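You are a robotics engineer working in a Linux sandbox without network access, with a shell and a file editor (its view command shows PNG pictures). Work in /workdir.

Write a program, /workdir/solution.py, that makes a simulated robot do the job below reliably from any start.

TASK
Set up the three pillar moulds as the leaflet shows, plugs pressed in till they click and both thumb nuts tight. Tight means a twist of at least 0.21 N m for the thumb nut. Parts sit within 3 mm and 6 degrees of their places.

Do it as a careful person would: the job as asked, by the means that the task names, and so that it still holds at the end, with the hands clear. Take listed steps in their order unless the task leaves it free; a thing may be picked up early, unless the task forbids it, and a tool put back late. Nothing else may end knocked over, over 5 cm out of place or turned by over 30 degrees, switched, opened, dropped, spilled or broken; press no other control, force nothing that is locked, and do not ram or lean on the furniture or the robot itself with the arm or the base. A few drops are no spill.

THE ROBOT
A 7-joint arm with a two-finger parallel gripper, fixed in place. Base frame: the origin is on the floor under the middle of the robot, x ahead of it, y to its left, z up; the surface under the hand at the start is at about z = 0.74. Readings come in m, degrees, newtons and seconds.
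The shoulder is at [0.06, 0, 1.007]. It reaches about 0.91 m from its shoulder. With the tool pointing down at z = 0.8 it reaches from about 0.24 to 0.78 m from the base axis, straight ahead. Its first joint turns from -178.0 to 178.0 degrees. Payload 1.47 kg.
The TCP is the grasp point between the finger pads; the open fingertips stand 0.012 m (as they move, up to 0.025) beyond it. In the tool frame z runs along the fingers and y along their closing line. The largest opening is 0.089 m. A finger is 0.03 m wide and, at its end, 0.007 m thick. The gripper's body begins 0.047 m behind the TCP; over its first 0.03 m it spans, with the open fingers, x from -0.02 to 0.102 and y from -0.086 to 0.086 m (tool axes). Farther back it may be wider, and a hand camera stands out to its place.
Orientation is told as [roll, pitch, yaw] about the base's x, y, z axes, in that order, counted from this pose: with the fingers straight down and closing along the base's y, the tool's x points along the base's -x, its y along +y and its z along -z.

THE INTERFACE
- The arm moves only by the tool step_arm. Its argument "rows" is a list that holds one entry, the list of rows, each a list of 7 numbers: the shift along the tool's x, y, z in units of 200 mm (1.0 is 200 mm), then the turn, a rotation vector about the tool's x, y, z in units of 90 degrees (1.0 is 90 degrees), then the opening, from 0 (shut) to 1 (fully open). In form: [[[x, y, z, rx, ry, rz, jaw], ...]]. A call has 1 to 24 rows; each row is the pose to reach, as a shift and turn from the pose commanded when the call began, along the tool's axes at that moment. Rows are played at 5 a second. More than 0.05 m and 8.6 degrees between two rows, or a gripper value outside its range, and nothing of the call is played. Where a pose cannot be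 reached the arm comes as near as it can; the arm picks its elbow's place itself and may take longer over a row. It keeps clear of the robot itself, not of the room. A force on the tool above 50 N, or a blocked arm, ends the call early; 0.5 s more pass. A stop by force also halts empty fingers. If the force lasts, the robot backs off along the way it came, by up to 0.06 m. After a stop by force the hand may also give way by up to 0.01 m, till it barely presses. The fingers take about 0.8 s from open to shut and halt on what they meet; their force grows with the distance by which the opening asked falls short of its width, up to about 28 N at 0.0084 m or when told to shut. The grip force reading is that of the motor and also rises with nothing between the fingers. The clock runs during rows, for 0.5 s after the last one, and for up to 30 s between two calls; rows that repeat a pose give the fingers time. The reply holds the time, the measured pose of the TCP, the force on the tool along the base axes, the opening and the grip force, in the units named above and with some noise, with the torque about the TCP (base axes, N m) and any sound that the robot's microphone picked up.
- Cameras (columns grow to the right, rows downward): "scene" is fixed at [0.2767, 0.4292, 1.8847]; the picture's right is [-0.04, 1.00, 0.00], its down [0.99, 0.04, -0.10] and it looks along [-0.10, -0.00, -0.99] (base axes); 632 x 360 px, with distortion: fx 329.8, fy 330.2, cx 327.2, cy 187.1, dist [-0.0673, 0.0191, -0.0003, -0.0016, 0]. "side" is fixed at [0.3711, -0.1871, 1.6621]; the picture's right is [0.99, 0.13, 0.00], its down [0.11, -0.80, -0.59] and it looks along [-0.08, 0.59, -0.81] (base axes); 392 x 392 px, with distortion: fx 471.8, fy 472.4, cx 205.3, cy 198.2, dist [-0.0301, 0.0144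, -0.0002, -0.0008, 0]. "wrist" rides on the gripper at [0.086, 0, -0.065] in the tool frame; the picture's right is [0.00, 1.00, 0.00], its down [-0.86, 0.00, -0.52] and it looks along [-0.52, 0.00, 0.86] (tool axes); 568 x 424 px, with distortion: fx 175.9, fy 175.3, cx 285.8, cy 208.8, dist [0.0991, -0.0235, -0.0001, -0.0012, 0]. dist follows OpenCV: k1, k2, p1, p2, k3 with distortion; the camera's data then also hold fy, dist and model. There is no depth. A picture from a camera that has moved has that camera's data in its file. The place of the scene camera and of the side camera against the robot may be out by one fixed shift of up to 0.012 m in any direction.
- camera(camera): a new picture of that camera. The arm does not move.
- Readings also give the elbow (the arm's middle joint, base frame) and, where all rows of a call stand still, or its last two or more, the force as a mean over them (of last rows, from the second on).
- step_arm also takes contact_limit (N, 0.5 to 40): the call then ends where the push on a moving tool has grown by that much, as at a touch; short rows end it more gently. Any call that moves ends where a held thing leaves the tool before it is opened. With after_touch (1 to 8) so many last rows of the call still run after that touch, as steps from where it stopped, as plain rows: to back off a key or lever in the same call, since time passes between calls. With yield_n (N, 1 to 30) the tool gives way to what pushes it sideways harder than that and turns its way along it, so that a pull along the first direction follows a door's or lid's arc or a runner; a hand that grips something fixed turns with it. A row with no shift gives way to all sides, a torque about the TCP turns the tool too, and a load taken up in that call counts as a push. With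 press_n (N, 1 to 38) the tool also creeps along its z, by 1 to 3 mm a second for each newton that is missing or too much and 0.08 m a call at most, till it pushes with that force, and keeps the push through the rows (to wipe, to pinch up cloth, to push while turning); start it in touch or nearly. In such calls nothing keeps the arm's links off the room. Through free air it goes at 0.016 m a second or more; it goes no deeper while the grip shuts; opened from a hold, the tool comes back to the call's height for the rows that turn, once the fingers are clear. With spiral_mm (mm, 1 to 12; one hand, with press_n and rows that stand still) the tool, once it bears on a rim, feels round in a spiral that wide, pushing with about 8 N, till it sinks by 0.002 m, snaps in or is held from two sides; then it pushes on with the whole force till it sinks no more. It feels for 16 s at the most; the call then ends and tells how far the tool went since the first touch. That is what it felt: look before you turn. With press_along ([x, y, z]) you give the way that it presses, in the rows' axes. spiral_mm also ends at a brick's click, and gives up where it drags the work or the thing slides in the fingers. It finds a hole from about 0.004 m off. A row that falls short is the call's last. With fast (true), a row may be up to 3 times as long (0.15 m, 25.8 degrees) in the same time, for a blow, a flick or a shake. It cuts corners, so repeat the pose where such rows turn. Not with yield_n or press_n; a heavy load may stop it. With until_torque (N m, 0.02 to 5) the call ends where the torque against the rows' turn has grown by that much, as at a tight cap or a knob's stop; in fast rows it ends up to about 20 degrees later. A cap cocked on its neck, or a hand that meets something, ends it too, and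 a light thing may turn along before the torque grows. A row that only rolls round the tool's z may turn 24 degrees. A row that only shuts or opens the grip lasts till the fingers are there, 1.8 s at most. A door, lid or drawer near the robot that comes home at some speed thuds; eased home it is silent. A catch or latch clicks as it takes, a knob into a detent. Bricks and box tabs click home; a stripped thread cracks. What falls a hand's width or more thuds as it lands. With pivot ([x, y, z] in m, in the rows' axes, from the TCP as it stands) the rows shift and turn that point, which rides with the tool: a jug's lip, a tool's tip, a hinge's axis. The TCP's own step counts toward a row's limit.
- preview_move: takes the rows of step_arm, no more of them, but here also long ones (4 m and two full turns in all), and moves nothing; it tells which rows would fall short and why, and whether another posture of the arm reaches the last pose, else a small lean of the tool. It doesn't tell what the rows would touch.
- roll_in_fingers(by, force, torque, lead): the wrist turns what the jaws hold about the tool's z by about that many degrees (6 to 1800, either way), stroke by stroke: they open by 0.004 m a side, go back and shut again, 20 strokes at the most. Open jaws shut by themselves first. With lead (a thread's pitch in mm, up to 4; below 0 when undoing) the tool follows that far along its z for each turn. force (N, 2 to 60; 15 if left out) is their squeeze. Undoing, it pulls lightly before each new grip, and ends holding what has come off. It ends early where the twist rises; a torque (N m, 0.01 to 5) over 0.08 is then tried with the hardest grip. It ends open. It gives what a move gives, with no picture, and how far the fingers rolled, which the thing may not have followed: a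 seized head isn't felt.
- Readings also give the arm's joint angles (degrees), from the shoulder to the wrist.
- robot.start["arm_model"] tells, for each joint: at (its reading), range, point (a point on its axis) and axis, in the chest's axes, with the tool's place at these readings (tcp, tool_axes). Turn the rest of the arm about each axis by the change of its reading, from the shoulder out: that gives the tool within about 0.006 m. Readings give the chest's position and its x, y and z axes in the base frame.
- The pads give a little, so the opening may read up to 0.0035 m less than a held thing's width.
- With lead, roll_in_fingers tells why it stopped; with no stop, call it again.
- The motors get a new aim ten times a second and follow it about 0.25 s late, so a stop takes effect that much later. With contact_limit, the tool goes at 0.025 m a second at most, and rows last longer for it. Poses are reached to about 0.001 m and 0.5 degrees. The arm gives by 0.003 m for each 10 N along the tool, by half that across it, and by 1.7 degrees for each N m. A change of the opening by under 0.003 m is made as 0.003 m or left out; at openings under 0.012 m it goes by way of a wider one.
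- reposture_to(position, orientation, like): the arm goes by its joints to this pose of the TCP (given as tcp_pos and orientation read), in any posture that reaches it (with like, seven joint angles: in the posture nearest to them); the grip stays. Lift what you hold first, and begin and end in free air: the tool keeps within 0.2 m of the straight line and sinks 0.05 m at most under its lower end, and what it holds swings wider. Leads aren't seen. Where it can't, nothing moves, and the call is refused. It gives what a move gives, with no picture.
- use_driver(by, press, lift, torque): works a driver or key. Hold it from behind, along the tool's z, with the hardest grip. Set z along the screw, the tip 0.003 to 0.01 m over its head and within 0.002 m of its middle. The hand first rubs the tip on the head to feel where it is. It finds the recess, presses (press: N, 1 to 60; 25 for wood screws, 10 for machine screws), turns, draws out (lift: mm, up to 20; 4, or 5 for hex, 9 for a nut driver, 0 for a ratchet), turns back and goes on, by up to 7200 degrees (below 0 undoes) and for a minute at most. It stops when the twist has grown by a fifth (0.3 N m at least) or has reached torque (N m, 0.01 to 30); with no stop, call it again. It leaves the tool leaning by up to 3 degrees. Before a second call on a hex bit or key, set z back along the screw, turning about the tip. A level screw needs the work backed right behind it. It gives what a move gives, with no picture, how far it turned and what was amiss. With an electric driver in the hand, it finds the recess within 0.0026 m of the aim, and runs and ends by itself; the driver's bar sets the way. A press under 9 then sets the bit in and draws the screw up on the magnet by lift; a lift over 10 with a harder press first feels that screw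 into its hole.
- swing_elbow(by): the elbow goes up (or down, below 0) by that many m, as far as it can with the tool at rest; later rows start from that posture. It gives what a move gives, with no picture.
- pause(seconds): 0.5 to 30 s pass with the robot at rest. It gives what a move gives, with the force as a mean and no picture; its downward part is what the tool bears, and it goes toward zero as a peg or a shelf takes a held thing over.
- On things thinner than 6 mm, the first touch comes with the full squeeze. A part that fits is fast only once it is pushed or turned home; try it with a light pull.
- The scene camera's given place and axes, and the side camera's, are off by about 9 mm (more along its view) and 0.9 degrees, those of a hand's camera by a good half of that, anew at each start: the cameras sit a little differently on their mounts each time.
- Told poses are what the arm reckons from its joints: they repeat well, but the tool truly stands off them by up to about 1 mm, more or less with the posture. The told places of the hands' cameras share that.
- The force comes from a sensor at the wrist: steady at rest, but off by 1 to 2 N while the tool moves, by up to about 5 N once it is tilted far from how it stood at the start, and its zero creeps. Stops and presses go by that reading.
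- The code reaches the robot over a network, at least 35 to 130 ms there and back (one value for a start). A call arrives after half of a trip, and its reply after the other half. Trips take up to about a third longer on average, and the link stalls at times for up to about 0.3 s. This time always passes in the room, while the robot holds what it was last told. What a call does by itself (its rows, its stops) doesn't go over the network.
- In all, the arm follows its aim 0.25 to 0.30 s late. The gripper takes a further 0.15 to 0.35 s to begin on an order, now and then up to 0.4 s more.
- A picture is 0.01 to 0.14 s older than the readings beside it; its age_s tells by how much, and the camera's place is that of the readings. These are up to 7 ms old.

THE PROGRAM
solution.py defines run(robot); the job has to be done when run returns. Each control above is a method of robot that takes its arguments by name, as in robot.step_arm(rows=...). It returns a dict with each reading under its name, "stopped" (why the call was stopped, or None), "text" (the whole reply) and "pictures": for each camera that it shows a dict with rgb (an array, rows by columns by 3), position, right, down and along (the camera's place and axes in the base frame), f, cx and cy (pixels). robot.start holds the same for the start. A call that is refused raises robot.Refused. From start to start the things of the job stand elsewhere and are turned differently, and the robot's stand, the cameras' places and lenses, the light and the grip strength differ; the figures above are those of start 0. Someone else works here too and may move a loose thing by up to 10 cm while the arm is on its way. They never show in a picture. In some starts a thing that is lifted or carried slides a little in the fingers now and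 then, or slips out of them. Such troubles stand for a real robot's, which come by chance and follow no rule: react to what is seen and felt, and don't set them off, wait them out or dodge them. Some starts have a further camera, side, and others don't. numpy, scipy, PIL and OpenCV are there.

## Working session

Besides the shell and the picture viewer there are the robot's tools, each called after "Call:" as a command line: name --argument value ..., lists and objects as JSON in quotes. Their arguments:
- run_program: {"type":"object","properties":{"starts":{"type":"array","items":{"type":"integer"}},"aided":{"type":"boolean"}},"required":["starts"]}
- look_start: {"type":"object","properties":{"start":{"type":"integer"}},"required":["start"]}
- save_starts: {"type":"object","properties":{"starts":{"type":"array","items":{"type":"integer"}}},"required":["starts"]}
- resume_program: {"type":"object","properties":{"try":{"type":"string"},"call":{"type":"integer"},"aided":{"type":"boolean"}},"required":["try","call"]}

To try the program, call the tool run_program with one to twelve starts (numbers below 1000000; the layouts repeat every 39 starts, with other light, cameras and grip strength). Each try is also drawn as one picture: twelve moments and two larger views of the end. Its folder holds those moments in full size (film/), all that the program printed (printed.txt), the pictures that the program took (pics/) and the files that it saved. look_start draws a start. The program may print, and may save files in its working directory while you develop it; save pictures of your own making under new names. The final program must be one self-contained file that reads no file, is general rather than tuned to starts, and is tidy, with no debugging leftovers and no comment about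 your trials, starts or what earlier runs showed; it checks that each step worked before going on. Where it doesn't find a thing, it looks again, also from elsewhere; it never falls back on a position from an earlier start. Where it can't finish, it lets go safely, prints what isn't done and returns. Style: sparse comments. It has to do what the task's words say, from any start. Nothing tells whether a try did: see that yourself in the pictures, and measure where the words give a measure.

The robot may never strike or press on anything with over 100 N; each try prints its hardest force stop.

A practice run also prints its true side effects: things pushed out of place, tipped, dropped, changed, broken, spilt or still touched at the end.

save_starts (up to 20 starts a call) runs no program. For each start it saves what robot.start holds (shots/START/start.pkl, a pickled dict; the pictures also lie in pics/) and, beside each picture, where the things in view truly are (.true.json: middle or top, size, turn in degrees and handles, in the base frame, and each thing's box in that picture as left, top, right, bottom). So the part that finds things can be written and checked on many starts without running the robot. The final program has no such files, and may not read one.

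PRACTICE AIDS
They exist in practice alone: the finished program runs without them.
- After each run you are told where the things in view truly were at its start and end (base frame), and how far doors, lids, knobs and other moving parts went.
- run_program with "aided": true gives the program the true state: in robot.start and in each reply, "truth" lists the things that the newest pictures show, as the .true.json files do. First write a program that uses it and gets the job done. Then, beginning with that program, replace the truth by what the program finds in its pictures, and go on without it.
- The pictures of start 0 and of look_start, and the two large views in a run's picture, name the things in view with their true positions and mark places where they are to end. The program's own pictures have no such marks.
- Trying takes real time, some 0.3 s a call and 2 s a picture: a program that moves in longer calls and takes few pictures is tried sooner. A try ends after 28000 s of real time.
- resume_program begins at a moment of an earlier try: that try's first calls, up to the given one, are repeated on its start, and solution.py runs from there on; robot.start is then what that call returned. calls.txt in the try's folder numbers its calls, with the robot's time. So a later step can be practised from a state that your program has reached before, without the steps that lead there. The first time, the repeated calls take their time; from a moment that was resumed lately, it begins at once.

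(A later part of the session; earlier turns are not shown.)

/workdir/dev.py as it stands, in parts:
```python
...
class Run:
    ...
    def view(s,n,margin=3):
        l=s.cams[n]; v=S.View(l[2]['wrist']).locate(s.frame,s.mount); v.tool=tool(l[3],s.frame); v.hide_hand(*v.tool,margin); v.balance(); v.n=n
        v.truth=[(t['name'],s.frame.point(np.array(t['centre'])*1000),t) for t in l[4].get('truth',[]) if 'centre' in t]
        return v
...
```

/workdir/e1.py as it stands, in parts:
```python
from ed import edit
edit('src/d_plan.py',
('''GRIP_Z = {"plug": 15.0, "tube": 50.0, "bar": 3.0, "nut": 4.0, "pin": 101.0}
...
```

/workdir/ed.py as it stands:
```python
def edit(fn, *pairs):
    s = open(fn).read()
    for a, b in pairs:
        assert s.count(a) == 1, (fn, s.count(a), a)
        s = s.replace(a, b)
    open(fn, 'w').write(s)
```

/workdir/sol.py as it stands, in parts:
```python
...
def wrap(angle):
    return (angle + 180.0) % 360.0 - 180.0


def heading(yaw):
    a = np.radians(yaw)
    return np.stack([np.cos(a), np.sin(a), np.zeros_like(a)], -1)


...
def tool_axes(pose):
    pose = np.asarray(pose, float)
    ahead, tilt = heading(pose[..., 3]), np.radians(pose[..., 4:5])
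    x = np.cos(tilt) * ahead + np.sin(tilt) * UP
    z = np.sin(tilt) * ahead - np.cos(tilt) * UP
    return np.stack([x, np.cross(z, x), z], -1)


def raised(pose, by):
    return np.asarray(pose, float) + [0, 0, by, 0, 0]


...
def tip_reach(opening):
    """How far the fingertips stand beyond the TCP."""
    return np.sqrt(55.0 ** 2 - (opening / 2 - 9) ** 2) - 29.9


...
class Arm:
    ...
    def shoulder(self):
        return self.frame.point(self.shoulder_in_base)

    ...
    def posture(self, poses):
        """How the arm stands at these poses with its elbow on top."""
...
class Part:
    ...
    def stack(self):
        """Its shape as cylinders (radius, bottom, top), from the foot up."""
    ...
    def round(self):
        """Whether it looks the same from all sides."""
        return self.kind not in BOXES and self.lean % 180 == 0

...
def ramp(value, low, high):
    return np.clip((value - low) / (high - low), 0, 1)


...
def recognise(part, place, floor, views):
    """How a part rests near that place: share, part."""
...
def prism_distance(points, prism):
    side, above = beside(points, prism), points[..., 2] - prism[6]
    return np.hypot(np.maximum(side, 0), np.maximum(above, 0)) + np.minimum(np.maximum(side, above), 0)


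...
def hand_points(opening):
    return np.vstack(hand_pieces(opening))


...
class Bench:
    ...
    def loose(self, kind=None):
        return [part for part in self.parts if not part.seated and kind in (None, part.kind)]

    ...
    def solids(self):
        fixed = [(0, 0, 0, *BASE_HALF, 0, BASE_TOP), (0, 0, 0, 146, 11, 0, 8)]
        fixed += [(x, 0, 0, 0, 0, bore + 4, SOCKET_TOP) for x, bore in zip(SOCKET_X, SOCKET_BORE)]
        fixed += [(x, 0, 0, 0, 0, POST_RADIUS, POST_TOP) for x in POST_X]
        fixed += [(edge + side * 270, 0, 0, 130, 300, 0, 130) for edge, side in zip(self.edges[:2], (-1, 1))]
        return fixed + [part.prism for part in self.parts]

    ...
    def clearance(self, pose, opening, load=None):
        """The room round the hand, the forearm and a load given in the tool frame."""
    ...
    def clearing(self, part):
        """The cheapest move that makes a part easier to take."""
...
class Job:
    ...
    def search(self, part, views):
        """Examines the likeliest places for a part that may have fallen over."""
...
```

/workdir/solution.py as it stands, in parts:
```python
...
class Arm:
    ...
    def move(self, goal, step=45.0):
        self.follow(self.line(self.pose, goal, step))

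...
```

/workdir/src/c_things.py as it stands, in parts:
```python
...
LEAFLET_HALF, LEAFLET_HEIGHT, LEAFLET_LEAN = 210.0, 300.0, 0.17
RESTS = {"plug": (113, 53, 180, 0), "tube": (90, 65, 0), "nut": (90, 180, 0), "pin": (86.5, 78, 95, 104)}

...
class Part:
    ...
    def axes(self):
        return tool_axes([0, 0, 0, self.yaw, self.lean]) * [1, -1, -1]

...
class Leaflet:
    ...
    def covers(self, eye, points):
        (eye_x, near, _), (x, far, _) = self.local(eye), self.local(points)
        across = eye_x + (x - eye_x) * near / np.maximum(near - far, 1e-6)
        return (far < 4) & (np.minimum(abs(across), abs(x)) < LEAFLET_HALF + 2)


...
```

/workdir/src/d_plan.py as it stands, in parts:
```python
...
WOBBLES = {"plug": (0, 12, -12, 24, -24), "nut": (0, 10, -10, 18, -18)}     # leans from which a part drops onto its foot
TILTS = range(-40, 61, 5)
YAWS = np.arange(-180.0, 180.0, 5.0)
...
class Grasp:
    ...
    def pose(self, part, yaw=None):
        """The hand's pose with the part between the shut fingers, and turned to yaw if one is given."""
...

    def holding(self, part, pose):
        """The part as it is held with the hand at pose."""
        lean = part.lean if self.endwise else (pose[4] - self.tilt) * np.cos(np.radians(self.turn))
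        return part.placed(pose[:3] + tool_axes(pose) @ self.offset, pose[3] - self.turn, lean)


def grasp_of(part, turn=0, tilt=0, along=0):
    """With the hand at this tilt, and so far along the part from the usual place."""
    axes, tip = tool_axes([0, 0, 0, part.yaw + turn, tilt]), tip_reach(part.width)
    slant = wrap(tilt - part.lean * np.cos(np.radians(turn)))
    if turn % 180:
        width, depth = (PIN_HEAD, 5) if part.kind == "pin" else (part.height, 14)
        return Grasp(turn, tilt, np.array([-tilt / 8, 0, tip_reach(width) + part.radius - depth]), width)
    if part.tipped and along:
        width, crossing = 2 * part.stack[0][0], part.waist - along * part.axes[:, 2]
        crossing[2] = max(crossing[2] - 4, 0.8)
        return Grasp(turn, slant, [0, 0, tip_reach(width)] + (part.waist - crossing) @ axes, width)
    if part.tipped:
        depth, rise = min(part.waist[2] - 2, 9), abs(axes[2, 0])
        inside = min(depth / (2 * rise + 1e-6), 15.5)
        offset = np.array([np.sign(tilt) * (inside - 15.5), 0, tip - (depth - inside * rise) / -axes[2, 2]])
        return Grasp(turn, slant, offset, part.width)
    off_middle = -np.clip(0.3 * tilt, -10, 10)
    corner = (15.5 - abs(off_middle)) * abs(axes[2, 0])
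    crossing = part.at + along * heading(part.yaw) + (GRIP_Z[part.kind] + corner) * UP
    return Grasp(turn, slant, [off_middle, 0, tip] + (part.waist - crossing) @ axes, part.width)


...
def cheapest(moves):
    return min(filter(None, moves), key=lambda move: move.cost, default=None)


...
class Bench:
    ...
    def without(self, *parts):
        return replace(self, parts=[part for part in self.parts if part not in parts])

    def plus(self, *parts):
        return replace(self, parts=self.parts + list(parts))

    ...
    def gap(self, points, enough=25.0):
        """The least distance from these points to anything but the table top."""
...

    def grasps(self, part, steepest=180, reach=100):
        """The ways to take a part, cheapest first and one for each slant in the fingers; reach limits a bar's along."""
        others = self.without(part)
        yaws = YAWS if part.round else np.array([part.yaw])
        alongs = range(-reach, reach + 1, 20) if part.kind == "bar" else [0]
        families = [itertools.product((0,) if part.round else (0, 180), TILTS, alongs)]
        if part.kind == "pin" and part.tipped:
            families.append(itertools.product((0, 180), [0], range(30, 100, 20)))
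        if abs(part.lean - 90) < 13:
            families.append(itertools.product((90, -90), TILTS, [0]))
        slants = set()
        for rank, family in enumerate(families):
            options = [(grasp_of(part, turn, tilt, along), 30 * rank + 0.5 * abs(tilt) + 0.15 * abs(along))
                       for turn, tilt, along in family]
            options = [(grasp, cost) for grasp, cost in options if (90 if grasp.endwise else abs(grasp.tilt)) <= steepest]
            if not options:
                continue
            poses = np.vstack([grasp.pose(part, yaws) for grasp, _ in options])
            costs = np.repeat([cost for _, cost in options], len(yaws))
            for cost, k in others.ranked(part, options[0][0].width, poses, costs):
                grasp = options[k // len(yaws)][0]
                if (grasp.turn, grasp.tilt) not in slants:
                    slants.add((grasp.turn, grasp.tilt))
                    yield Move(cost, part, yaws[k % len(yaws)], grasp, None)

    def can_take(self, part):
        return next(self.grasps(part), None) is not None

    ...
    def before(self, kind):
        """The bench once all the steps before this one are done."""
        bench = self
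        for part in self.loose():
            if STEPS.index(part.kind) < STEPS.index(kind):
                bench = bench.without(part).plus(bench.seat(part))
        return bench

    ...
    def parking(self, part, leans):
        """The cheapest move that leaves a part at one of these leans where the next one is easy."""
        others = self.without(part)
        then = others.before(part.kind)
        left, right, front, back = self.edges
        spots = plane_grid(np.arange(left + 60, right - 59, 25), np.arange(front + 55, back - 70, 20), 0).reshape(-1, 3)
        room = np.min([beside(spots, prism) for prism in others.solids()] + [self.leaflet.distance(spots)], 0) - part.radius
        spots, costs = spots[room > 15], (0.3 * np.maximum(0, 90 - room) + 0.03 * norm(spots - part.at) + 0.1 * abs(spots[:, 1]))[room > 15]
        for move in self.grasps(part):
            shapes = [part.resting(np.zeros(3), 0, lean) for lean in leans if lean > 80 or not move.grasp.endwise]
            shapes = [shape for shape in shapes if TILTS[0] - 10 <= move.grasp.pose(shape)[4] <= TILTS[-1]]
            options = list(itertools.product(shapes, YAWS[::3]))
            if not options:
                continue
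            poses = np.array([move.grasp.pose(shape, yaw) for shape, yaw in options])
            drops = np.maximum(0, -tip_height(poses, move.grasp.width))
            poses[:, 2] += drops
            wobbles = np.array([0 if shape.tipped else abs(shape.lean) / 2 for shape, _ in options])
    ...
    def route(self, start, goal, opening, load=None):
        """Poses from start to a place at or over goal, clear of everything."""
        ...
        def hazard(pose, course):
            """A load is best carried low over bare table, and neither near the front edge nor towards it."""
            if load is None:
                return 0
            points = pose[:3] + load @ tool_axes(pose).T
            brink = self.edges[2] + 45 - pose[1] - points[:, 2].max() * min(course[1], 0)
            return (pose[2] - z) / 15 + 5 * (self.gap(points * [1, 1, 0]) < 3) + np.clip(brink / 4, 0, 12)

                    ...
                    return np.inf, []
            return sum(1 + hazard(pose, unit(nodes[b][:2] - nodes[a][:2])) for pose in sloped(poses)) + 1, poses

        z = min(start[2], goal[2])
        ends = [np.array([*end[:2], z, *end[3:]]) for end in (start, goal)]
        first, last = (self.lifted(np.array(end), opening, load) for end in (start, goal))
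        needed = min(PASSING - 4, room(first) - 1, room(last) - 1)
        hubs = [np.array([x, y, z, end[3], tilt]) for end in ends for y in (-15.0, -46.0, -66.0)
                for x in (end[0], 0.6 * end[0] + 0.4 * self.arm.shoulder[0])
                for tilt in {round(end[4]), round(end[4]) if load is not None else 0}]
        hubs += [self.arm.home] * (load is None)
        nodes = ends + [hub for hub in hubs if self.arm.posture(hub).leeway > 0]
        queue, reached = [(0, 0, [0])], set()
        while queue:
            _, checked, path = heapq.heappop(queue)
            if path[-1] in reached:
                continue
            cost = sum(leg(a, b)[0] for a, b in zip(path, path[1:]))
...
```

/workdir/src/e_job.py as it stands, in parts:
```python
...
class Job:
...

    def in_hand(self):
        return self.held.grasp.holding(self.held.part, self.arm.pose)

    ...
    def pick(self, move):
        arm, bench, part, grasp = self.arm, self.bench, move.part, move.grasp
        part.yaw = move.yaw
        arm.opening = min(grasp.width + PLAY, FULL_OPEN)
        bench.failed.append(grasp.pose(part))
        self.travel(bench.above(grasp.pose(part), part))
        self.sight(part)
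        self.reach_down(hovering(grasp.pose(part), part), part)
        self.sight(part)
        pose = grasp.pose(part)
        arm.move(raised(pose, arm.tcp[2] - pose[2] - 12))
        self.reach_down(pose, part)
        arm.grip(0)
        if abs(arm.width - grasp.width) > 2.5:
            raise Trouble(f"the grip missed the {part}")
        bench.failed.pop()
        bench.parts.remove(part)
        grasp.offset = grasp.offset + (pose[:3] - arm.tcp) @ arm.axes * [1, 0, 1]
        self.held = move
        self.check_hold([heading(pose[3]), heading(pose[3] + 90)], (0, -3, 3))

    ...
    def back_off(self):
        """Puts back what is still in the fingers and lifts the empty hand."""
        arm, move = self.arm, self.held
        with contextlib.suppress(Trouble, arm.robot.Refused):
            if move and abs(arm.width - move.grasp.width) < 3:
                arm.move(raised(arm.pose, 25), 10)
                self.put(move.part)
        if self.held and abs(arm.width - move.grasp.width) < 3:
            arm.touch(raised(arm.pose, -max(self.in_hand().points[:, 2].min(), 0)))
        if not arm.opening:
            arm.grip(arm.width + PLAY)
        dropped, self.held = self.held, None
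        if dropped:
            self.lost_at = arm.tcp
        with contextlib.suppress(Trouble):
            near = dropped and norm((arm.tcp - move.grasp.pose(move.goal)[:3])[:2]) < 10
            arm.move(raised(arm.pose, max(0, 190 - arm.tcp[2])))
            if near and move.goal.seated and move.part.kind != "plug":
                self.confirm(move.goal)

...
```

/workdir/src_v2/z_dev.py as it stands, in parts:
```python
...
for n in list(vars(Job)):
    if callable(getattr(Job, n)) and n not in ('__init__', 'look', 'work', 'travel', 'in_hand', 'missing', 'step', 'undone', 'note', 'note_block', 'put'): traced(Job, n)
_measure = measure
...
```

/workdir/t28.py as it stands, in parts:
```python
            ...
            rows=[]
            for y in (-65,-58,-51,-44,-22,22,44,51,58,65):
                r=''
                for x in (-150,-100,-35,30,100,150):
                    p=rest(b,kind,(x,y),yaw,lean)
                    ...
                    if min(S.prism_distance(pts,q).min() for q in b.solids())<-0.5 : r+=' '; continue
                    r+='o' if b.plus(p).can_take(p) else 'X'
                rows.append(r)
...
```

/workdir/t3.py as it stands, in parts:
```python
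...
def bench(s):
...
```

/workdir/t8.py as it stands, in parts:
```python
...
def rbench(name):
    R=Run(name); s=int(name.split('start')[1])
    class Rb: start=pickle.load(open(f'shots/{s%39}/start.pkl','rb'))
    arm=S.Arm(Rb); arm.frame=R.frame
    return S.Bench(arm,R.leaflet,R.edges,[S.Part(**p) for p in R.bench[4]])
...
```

```bash
cd /workdir; cp -r src src_v3; python3 - <<'E'
from ed import edit
edit('src/c_things.py',('''RESTS = {"plug": (113, 53, 180, 0), "tube": (90, 65, 0), "nut": (90, 180, 0), "pin": (86.5, 78, 95, 104)}''',
'''RESTS = {"plug": (113, 53, 180, 0, 155, 25), "tube": (90, 0, 65),      # leans on the table, then propped on the base
         "nut": (90, 180, 0, 150, 30), "pin": (86.5, 78, 95, 104)}'''))
edit('src/d_plan.py',('''    if part.tipped and along:
''','''    if part.kind == "pin" and along:
'''),
('''        return Grasp(turn, slant, offset, part.width)
''','''        return Grasp(turn, slant, offset - along * heading(part.yaw) @ axes, part.width)
'''),
('''    def grasps(self, part, steepest=180, reach=100):
        """The ways to take a part, cheapest first and one for each slant in the fingers; reach limits a bar's along."""
        others = self.without(part)
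        yaws = YAWS if part.round else np.array([part.yaw])
        alongs = range(-reach, reach + 1, 20) if part.kind == "bar" else [0]
        families = [itertools.product((0,) if part.round else (0, 180), TILTS, alongs)]
        if part.kind == "pin" and part.tipped:
            families.append(itertools.product((0, 180), [0], range(30, 100, 20)))
        if abs(part.lean - 90) < 13:
            families.append(itertools.product((90, -90), TILTS, [0]))
        slants = set()
        for rank, family in enumerate(families):
            options = [(grasp_of(part, turn, tilt, along), 30 * rank + 0.5 * abs(tilt) + 0.15 * abs(along))
                       for turn, tilt, along in family]
            options = [(grasp, cost) for grasp, cost in options if (90 if grasp.endwise else abs(grasp.tilt)) <= steepest]
''','''    def grasps(self, part, steepest=180, reach=100, awkward=False):
        """The ways to take a part, cheapest first and one for each slant in the fingers.

        reach limits a bar's along. Awkward ways only serve to get the part into the open.
        """
        others = self.without(part)
        yaws, turns = (YAWS, [0]) if part.round else (np.array([part.yaw]), [0, 180])
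        families = [itertools.product(turns, TILTS, range(-reach, reach + 1, 20) if part.kind == "bar" else [0])]
        if awkward and part.kind == "pin" and part.tipped:
            families.append(itertools.product(turns, [0], range(30, 100, 20)))
        if awkward and abs(part.lean - 90) < 13:
            families.append(itertools.product((90, -90), TILTS, [0]))
        if awkward and part.kind in WOBBLES:
            families += [itertools.product(turns, TILTS, (-along, along)) for along in (6, 11)]
        slants = set()
        for rank, family in enumerate(families):
            options = [(grasp_of(part, turn, tilt, along), 30 * rank + 0.5 * abs(tilt) + 0.15 * abs(along))
                       for turn, tilt, along in family]
            options = [(grasp, cost) for grasp, cost in options if abs(grasp.tilt) <= steepest and grasp.covers(part)]
'''),
('''    def holding(self, part, pose):''','''    def covers(self, part):
        """Whether the pads reach well over the part's widest piece."""
        _, low, high = max(part.stack)
        axis = part.axes[:, 2] @ tool_axes(self.pose(part))
        x, _, z = (self.offset + np.linspace(low - high, high - low, 9)[:, None] / 2 * axis).T
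        return part.kind not in WOBBLES or ((abs(x) < 13.5) & (z < tip_reach(self.width) - 2)).any()

    def holding(self, part, pose):'''),
('''        for move in self.grasps(part):
            shapes''','''        for move in self.grasps(part, awkward=True):
            shapes'''))
s=open('t28.py').read().replace("r+='o' if b.plus(p).can_take(p) else 'X'","r+='o' if b.plus(p).can_take(p) else '+' if next(b.plus(p).grasps(p,awkward=True),None) else 'X'").replace("(-65,-58,-51,-44,-22,22,44,51,58,65)","(-65,-58,-51,-47,-43,-22,22,51,65)")
open('t28.py','w').write(s)
E
(timeout 570 python3 t28.py 033_start223 nut > o1.txt &) ; sleep 2; timeout 570 python3 t28.py 033_start223 plug; cat o1.txt
```

```text
plug   113    0 oooooo|ooo++o|o    o|o    o|o    o|ooo  o|ooo  o|X    +|XXXXXX
plug   113   45 oooooo|ooooX+|ooXoXo|o    o|o    o|oX   +|+ o Xo|o    o|oooXXo
plug   113   90 oooooo|oooooo|oooooo|o    o|o    o|+XX  +|XX   o|oXXXoo|oXXXoo
plug   113  -90 oooooo|oooooo|oooooo|oooooo|o    o|+X   +|XXX  o|oXXXoo|oXXXoo
plug    53    0 oXXXXo|oXXXXo|o    o|o    o|o    o|oo   o|oo   o|X    X|XXXXXX
plug    53   45 oooooo|ooo+X+|o+XXXX|o    +|o    +|oX    |+    o|+    o|oX+XXo
plug    53   90 oooooo|oooooo|oooooo|oooooo|ooo++o|XXX  X|      |+XXXoo|oXXXoo
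plug    53  -90 oooooo|oooooo|oooooo|o    o|o    o|      |XXX  +|+XXXoo|oXXXoo
plug   180    0 oooooo|oooooo|o    o|o    o|o    o|      |      |o    o|oooo+o
plug     0    0 XXXXXX|XXXXXX|X    X|X    X|X    X|      |      |X    X|XXXXXX
nut     90    0 oXXXXo|oXXXXo|oXXXXo|oXXXXo|o    o|      |      |oXXXXo|XXXXXX
nut     90   45 oooXXo|o++XX+|oXXXX+|oXXXX+|o    X|+    X|X    +|+XXXXo|oXXXXX
nut     90   90 o+X+oo|oXX++o|+XXX++|++XXX+|+    +|XXX XX|XXX XX|+XXXX+|oXXXXo
```

```bash
cd /workdir; python3 - <<'E'
from ed import edit
edit('src/d_plan.py',('''        """Whether the pads reach well over the part's widest piece."""
        _, low, high = max(part.stack)
        axis = part.axes[:, 2] @ tool_axes(self.pose(part))
        x, _, z = (self.offset + np.linspace(low - high, high - low, 9)[:, None] / 2 * axis).T
        return part.kind not in WOBBLES or ((abs(x) < 13.5) & (z < tip_reach(self.width) - 2)).any()
''','''        """Whether the pads reach well over the piece that they close on."""
        pose = self.pose(part)
        heights = np.linspace(*(max(part.stack) if part.tipped else part.stack[-1])[1:], 9)
        x, _, z = ((part.at + np.outer(heights, part.axes[:, 2]) - pose[:3]) @ tool_axes(pose)).T
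        return ((abs(x) < 13.5) & (z < tip_reach(self.width) - 2)).any()
'''),
('''if abs(grasp.tilt) <= steepest and grasp.covers(part)]''','''if abs(grasp.tilt) <= steepest and (part.kind not in WOBBLES or grasp.endwise or grasp.covers(part))]'''))
s=open('t28.py').read().replace("(-65,-58,-51,-47,-43,-22,22,51,65)","(-65,-58,-51,-47,-43)").replace("(-150,-100,-35,30,100,150)","(-100,-35,30,100)")
open('t28.py','w').write(s)
E
(timeout 570 python3 t28.py 033_start223 nut > o1.txt &) ; sleep 2; timeout 570 python3 t28.py 033_start223 plug; sleep 100; cat o1.txt
```

```text
plug   113    0 oooo|oo++|    |    |    
plug   113   45 oooo|oooX|oXoX|    |    
plug   113   90 oooo|oooo|oooo|    |    
plug   113  -90 oooo|oooo|oooo|oooo|    
plug    53    0 XXXX|XXXX|    |    |    
plug    53   45 oooo|oo+X|+XXX|    |    
plug    53   90 oooo|oooo|oooo|oooo|oo++
plug    53  -90 oooo|oooo|oooo|    |    
plug   180    0 oooo|oooo|    |    |    
plug     0    0 oooo|oooo|    |    |    
nut     90    0 +X++|++++|++++|XXXX|    
nut     90   45 oo++|++++|X+++|XXXX|    
nut     90   90 +X+o|XX++|XXX+|+XXX|    
nut     90  -90 +X+o|XX++|XXX+|+XXX|+XXX
nut    180    0 oooo|+X+o|XXX+|    |    
nut    180    0 oooooo|o+X+oo|oXXX+o|o    o|o    o|      |      |oXXXXo|oXXXXo
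```

```bash
cd /workdir; cat > t30.py <<'E'
from t8 import *
from dataclasses import replace
R=Run('033_start223'); b=rbench('033_start223'); b=b.without(*b.loose('nut'))
V=[R.view(n) for n in (220,225,228)]
sh,p=S.recognise(S.Part('nut',0,np.zeros(3)),np.array([101.9,-47.1,13.6]),0,V); print(sh,vars(p))
def show(p):
    bb=b.plus(p); t=time.time()
    g=[(round(m.yaw),m.grasp.turn,round(S.wrap(m.grasp.pose(p)[4])),round(m.cost)) for m in bb.grasps(p,awkward=True)]
    print(p.at.round(),round(p.lean),g[:6],round(time.time()-t),flush=True); t=time.time()
    m=bb.clearing(p); print('   ',m and (m.goal.at.round(),m.goal.lean,round(m.cost)),round(time.time()-t),flush=True)
show(p)
for x in (-100,-35,30,100): show(S.Part('nut',0,np.array([x,-49.,0])))
E
timeout 570 python3 t30.py
```

```text
0.6390243902439025 {'kind': 'nut', 'size': 0, 'at': array([100.66, -50.27,  19.96]), 'yaw': np.float64(278.1580158400874), 'lean': np.float64(150.0), 'seated': False}
[101. -50.  20.] 150 [] 0
    None 1
[-100.  -49.    0.] 0 [] 9
    None 9
[-35. -49.   0.] 0 [] 9
    None 8
[ 30. -49.   0.] 0 [] 8
    None 8
[100. -49.   0.] 0 [(-70, 0, -40, 90), (-65, 0, -35, 92), (-75, 0, -30, 92), (105, 0, 30, 93), (115, 0, 35, 94), (110, 0, 40, 95)] 8
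    (array([-251.,    1.,    0.]), 0, 90) 8
```

```bash
cd /workdir; cat > t31.py <<'E'
from t8 import *
from dataclasses import replace
b=rbench('033_start223'); b=b.without(*b.loose('nut')); print(b.arm.shoulder)
names=['plate','ears','s0','s1','s2','postL','postR','L','R']+[str(p) for p in b.parts]
def show(p,yaws,turns):
    out=[]
    for turn in turns:
      for tilt in range(-40,61,10):
        for along in (-11,-6,0,6,11):
            g=S.grasp_of(p,turn,tilt,along)
            if not g.covers(p): continue
            for yaw in yaws:
                pose=g.pose(p,yaw); hand=S.hand_points(round(g.width+12)); pts=pose[:3]+hand@S.tool_axes(pose).T
                d=[S.prism_distance(pts,q) for q in b.solids()]; k=int(np.argmin([x.min() for x in d]))
                P=b.arm.posture(pose)
                out.append((round(b.clearance(pose,g.width+12),1),round(S.wrap(pose[3])),tilt,along,names[k],hand[d[k].argmin()].round(),'leeway',round(float(P.leeway)),round(float(P.twist)),round(float(P.bend))))
    print(p.at,p.lean)
    for o in sorted(out,key=lambda o:-o[0])[:10]: print('  ',*o)
show(S.Part('nut',0,np.array([100.66,-50.27,19.96]),278.,150.),[278.],(0,180))
show(S.Part('nut',0,np.array([-35,-49.,0])),[-120,-105,-90,-75,-60,60,75,90,105,120],(0,))
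E
timeout 570 python3 t31.py
```

```text
[ -49.72 -375.45  267.  ]
[100.66 -50.27  19.96] 150.0
   7.3 98 50 11 plate [ 2. 26. 24.] leeway -18 163 42
   7.2 98 60 11 plate [-2. 26. 24.] leeway -17 173 57
   6.3 -82 -40 11 plate [ -7. -26.  24.] leeway -14 -29 28
   6.3 98 40 11 plate [ 7. 26. 24.] leeway -14 151 28
   4.7 -82 -30 11 plate [-11. -26.  24.] leeway 2 -52 16
   4.0 98 30 11 postR [ 96.  13. -58.] leeway 2 128 16
   3.6 98 50 6 plate [-2. 26. 24.] leeway -19 163 41
   3.1 98 60 6 plate [-2. 26. 24.] leeway -18 173 56
   3.0 -82 -40 6 plate [ -2. -26.  24.] leeway -15 -29 27
   3.0 98 40 6 plate [ 2. 26. 24.] leeway -15 151 27
[-35. -49.   0.] 0.0
   11.5 90 60 0 plate [-2. 20. 24.] leeway -74 180 59
   10.4 -90 -40 6 plate [-7. 20. 24.] leeway -74 -3 19
   10.4 90 40 -6 plate [ 7. 20. 24.] leeway -74 177 19
   9.1 90 50 0 plate [  2. -23.  24.] leeway -75 178 37
   6.9 -90 -10 11 plate [-16.  20.  24.] leeway -5 -176 8
   6.7 -90 -30 6 plate [-11. -20.  24.] leeway -49 -26 5
   6.7 90 30 -6 plate [11. 20. 24.] leeway -49 154 5
   6.5 -90 -40 0 plate [-2. 20. 24.] leeway -74 -3 19
   6.5 90 40 0 plate [  2. -20.  24.] leeway -74 177 19
   6.2 90 60 6 plate [-2. 20. 24.] leeway -74 180 59
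```

```bash
cd /workdir; cat t3.py
```

```text
from dev import *
B=pickle.load(open('bases.pkl','rb'))
def bench(s):
    class R: start=pickle.load(open(f'shots/{s}/start.pkl','rb'))
    arm=S.Arm(R); logs=[l for l in sorted(glob.glob(f'runs/*_start*/log.pkl')) if int(re.search(r'start(\d+)',l)[1])==s and l[5:8]>'013']
    fn=f'cache/b{s}.pkl'
    if logs and not os.path.exists(fn):
        r=Run(logs[-1].split('/')[1]+'/'[:0])
        if r.bench: pickle.dump((r.frame.origin,r.frame.yaw,r.leaflet.at,r.leaflet.yaw),open(fn,'wb'))
    lf=None
    if os.path.exists(fn): o,y,la,ly=pickle.load(open(fn,'rb')); f=S.Frame(o,y); lf=S.Leaflet(la,ly)
    elif glob.glob(f'runs/011_start{s}/log.pkl'): f,m,V,L=cached(s); lf=S.find_leaflet(V); pickle.dump((f.origin,f.yaw,lf.at,lf.yaw),open(fn,'wb'))
    else: o,yaw=B[s]; f=S.Frame(np.array([o[0]*1000,o[1]*1000,740]),np.round(np.degrees(yaw)/45)*45-90)
    arm.frame=f; T=true_parts(s,f)
    if lf is None:
        lf=S.Leaflet(np.array([0,110.,0]),0)
        for p,y in T.get('leaflet',[]): lf=S.Leaflet((p-47.5*S.heading(y+90))*[1,1,0],y)
    parts=[S.Part(k.rstrip('012'),int(k[-1]) if k[-1] in '012' else 0,p*[1,1,0]+[0,0,8*(k=='pin')],y if k=='bar' else 0) for k,l in T.items() if k not in('leaflet','block') for p,y in l]
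    P=np.array([p.at for p in parts if p.kind=='pin']); d=max([a-b for a in P for b in P],key=S.norm)
    return S.Bench(arm,lf,np.array([-485,485,-114,max(207,max(p.at[1]+p.radius+1 for p in parts))]),parts+[S.Part("block",0,P.mean(0)*[1,1,0],S.bearing(d),seated=True)])
H={'plug':23,'tube':27,'bar':39,'nut':16,'pin':120}
def simulate(b,verbose=False):
    out=[]; pose=np.array([0,-20,300,90,0.]); pose[3]=S.bearing(pose[:3]-b.arm.shoulder)
    try:
        for _ in range(25):
            if not b.loose(): break
            m=b.next_move()
            part,g,goal=m.part,m.grasp,m.goal
            if part.round: part.yaw=m.yaw
            P=g.pose(part); Q=g.pose(goal); C=S.raised(Q,H[part.kind] if goal.seated else 18)
            if verbose or not goal.seated or m.cost>25: out.append('%s%d%s%s %d/%d>%d/%d:%d'%(part.kind[:2],part.size,'','' if goal.seated else '*(%d,%d,l%d)'%(*goal.at[:2],goal.lean),P[3],P[4],Q[3],Q[4],m.cost))
            b.route(pose,b.above(P,part),g.width+12); load=(part.points-P[:3])@S.tool_axes(P)
            w=np.array(b.without(part).route(P,C,g.width,load)); pose=C
            assert S.norm(np.diff(w[:,:3],axis=0)).max()<49.5
            if goal.seated and goal.kind=='nut': goal.at[2]=120
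            if not goal.seated and not goal.tipped: goal=goal.resting(goal.waist,goal.yaw,0)
            b=b.without(part).plus(goal)
    except S.Trouble as e: out.append('FAIL '+str(e)[:28]+str([(str(p),p.at[:2].round().tolist(),p.lean,round(p.yaw)) for p in sorted(b.loose(),key=lambda p:S.STEPS.index(p.kind))][:2]))
    return '|'.join(out)
if __name__=='__main__':
  for s in map(int,sys.argv[1:]):
    t=time.time(); r=simulate(bench(s)); print(s,r,'%.0fs'%(time.time()-t),flush=True)
```

```bash
cd /workdir; cat > t32.py <<'E'
from t3 import *
from dataclasses import replace
for s in map(int,sys.argv[1:]):
    b=bench(s).before('nut')
    for _ in range(2):
        m=S.cheapest(map(b.fitting,b.loose('nut')))
        if not m: break
        part,g,goal=m.part,m.grasp,m.goal; part.yaw=m.yaw
        P=g.pose(part); C=S.raised(g.pose(goal),16); load=(part.points-P[:3])@S.tool_axes(P); t=time.time()
        w=np.array(b.without(part).route(P,C,g.width,load))
        bad=(abs(w[:,0])<145)&(w[:,1]>-60)&(w[:,1]<-10)
        print(s,'n',len(w),'bad',bad.sum(),'%.0fs'%(time.time()-t),' '.join('%d,%d,%d'%(*p[:2],p[2]-29) for p in w[np.r_[0:len(w)-9:4,len(w)-9:len(w)]]),flush=True)
        goal.at[2]=120; b=b.without(part).plus(goal)
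E
python3 t32.py 28 5 12 23; python3 - <<'E'
from ed import edit
edit('/workdir/src/d_plan.py',('''5 * (self.gap(points * [1, 1, 0]) < 3)''','''5 * ramp(self.gap(points * [1, 1, 0]), 20, 3)'''),
('''                for x in (end[0], 0.6 * end[0] + 0.4 * self.arm.shoulder[0])
''','''                for x in (end[0], 0.6 * end[0] + 0.4 * self.arm.shoulder[0], np.copysign(max(abs(end[0]), 185), end[0]))
'''),
('''"""A load is best carried low over bare table, and neither near the front edge nor towards it."""''','''"""A load is best carried low over open table, and neither near the front edge nor towards it."""'''))
E
echo; python3 t32.py 28 5 12 23
```

```text
28 n 31 bad 2 4s 406,41,15 406,-23,15 359,-66,15 265,-66,49 171,-66,45 77,-66,100 30,-66,100 6,-66,72 -16,-66,72 -40,-66,72 -63,-66,83 -87,-66,115 -95,-44,147 -103,-22,151 -112,0,151
28 n 31 bad 2 3s 277,132,21 277,110,96 277,20,148 266,-47,80 225,-52,49 184,-57,30 163,-59,45 153,-61,45 142,-62,45 132,-63,72 122,-64,87 112,-66,119 112,-46,151 112,-23,151 112,0,151
5 n 27 bad 4 2s 239,125,28 239,78,120 239,-15,148 161,-66,73 67,-66,100 20,-66,100 -3,-66,72 -26,-66,72 -50,-66,100 -70,-59,100 -91,-52,119 -112,-46,151 -112,-23,151 -112,0,151
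12 n 33 bad 5 4s 437,77,15 437,15,15 413,-46,15 317,-50,49 222,-54,49 127,-57,76 31,-61,108 7,-62,92 -15,-63,92 -39,-64,76 -63,-65,86 -87,-66,118 -95,-44,147 -103,-22,151 -112,0,151
23 n 35 bad 2 4s 430,85,15 430,25,15 386,-32,15 298,-66,49 212,-66,49 125,-66,55 39,-66,92 -3,-66,72 -25,-66,72 -47,-66,72 -68,-66,73 -90,-66,91 -112,-66,123 -112,-46,151 -112,-23,151 -112,0,151

28 n 31 bad 2 8s 406,41,15 406,-23,15 359,-66,15 265,-66,49 171,-66,45 77,-66,100 30,-66,100 6,-66,72 -16,-66,72 -40,-66,72 -63,-66,83 -87,-66,115 -95,-44,147 -103,-22,151 -112,0,151
28 n 32 bad 1 6s 277,132,21 277,110,96 277,20,148 271,-46,80 248,-46,47 225,-46,49 208,-46,43 202,-46,52 196,-46,52 190,-46,55 185,-46,87 166,-34,119 148,-23,151 130,-11,151 112,0,151
5 n 26 bad 3 5s 239,125,28 239,78,120 239,-15,148 161,-66,73 67,-66,100 43,-66,100 20,-66,100 -3,-66,72 -26,-66,82 -50,-66,114 -65,-49,138 -81,-33,151 -96,-16,151 -112,0,151
12 n 33 bad 2 8s 437,77,15 437,5,15 413,-66,15 317,-66,49 222,-66,49 127,-66,72 31,-66,100 7,-66,72 -15,-66,72 -39,-66,72 -63,-66,86 -87,-66,118 -95,-44,147 -103,-22,151 -112,0,151
23 n 35 bad 2 8s 430,85,15 430,25,15 386,-32,15 298,-66,49 212,-66,49 125,-66,55 39,-66,92 -3,-66,72 -25,-66,72 -47,-66,72 -68,-66,73 -90,-66,91 -112,-66,123 -112,-46,151 -112,-23,151 -112,0,151
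```

```bash
cd /workdir; python3 - <<'E'
from ed import edit
edit('/workdir/src/d_plan.py',(''', np.copysign(max(abs(end[0]), 185), end[0]))
''',''')
'''))
E
grep -h "slip" runs/03*/trace.txt | sed 's/^ *//' | cut -c1-330 | sed 's/.*q\[[^]]*\]//' | sort | uniq -c | sort -rn | head -8;  grep -h "torque asked" runs/033*/trace.txt | sed 's/.*q\[[^]]*\]//' | cut -c1-200 | sort | uniq -c | sort -rn | head -5; grep -h -A1 "reach_down" runs/033_start217/trace.txt | head -0; python3 - <<'E'
import re,glob,collections
d=collections.defaultdict(list)
for f in glob.glob('/workdir/runs/03[23]*/trace.txt'):
    L=open(f).read().split('\n'); name=None
    for i,l in enumerate(L):
        m=re.search(r'> pick M\(([a-z ]+)',l)
        if m: name=m[1]
        if '> check_hold' in l and name:
            m=re.search(r' w([\d.]+)',L[i-1])
            if m: d[name].append(float(m[1]))
            name=None
for k,v in d.items(): print(k,len(v),min(v),max(v))
E
```

```text
      8  the twist at the wrist rose to the torque asked for {'fingers rolled': 1.0, 'strokes': 2}
      6  the twist at the wrist rose to the torque asked for {'fingers rolled': 21.0, 'strokes': 2}
      3  the twist at the wrist rose to the torque asked for {'fingers rolled': 17.0, 'strokes': 2}
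      2  the twist at the wrist rose to the torque asked for {'fingers rolled': 127.0, 'strokes': 3}
      1  the twist at the wrist rose to the torque asked for {'fingers rolled': 51.0, 'strokes': 2}
blue plug 27 43.2 44.8
yellow plug 28 27.9 28.9
red plug 29 35.5 36.9
slim tube 27 35.1 36.1
wide tube 25 50.8 52.1
medium tube 27 43.1 44.2
bar 24 17.9 18.2
nut 61 26.8 28.2
pin 67 14.3 14.9
```

```bash
cd /workdir; grep -rh "slip" runs/*/trace.txt runs/*/printed.txt 2>/dev/null | sed 's/.*q\[[^]]*\]//' | cut -c1-220 | sort | uniq -c | sort -rn | head -5; python3 - <<'E'
from ed import edit
edit('/workdir/src/e_job.py',('''        if abs(arm.width - grasp.width) > 2.5:
''','''        if not self.grips(grasp):
'''),
('''    def in_hand(self):
''','''    def grips(self, grasp):
        return abs(self.arm.width - grasp.width) < min(2.5, grasp.width / 2)

    def in_hand(self):
'''),
('''            if move and abs(arm.width - move.grasp.width) < 3:''','''            if move and self.grips(move.grasp):'''),
('''        if self.held and abs(arm.width - move.grasp.width) < 3:''','''        if self.held and self.grips(move.grasp):'''),
('''            if "torque asked" in stop or slips > 3 and float(re.search(r"([\\d.]+) N m", stop)[1]) > 0.23:
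''','''            twist = max(map(float, re.findall(r"([\\d.]+) N m", stop)), default=0)
            if "torque asked" in stop or slips > 3 and twist > 0.23:
'''))
edit('/workdir/src/z_dev.py',("'in_hand', ","'in_hand', 'grips', "))
E
./mk.sh; sed -i "s/^DROP = .*/DROP = ('nut', 'plug', 'pin', 'pin')/" src/x_drop.py; cat src/x_drop.py >> solution.py
```

```text
      1 start yaw 143.6 z 147.6 w 42.9 gf 0.1 T -0.02 F [0.0, -0.2, -0.4] it turns too hard, or the strokes slip, at about 0.24 N m  231.0
      1 Not done: it turns too hard, or the strokes slip, at about 0.25 N m
      1 Not done: it turns too hard, or the strokes slip, at about 0.24 N m
      1  it turns too hard, or the strokes slip, at about 0.25 N m {'fingers rolled': 189.0, 'strokes': 4}
      1  it turns too hard, or the strokes slip, at about 0.24 N m {'fingers rolled': 231.0, 'strokes': 4}
```

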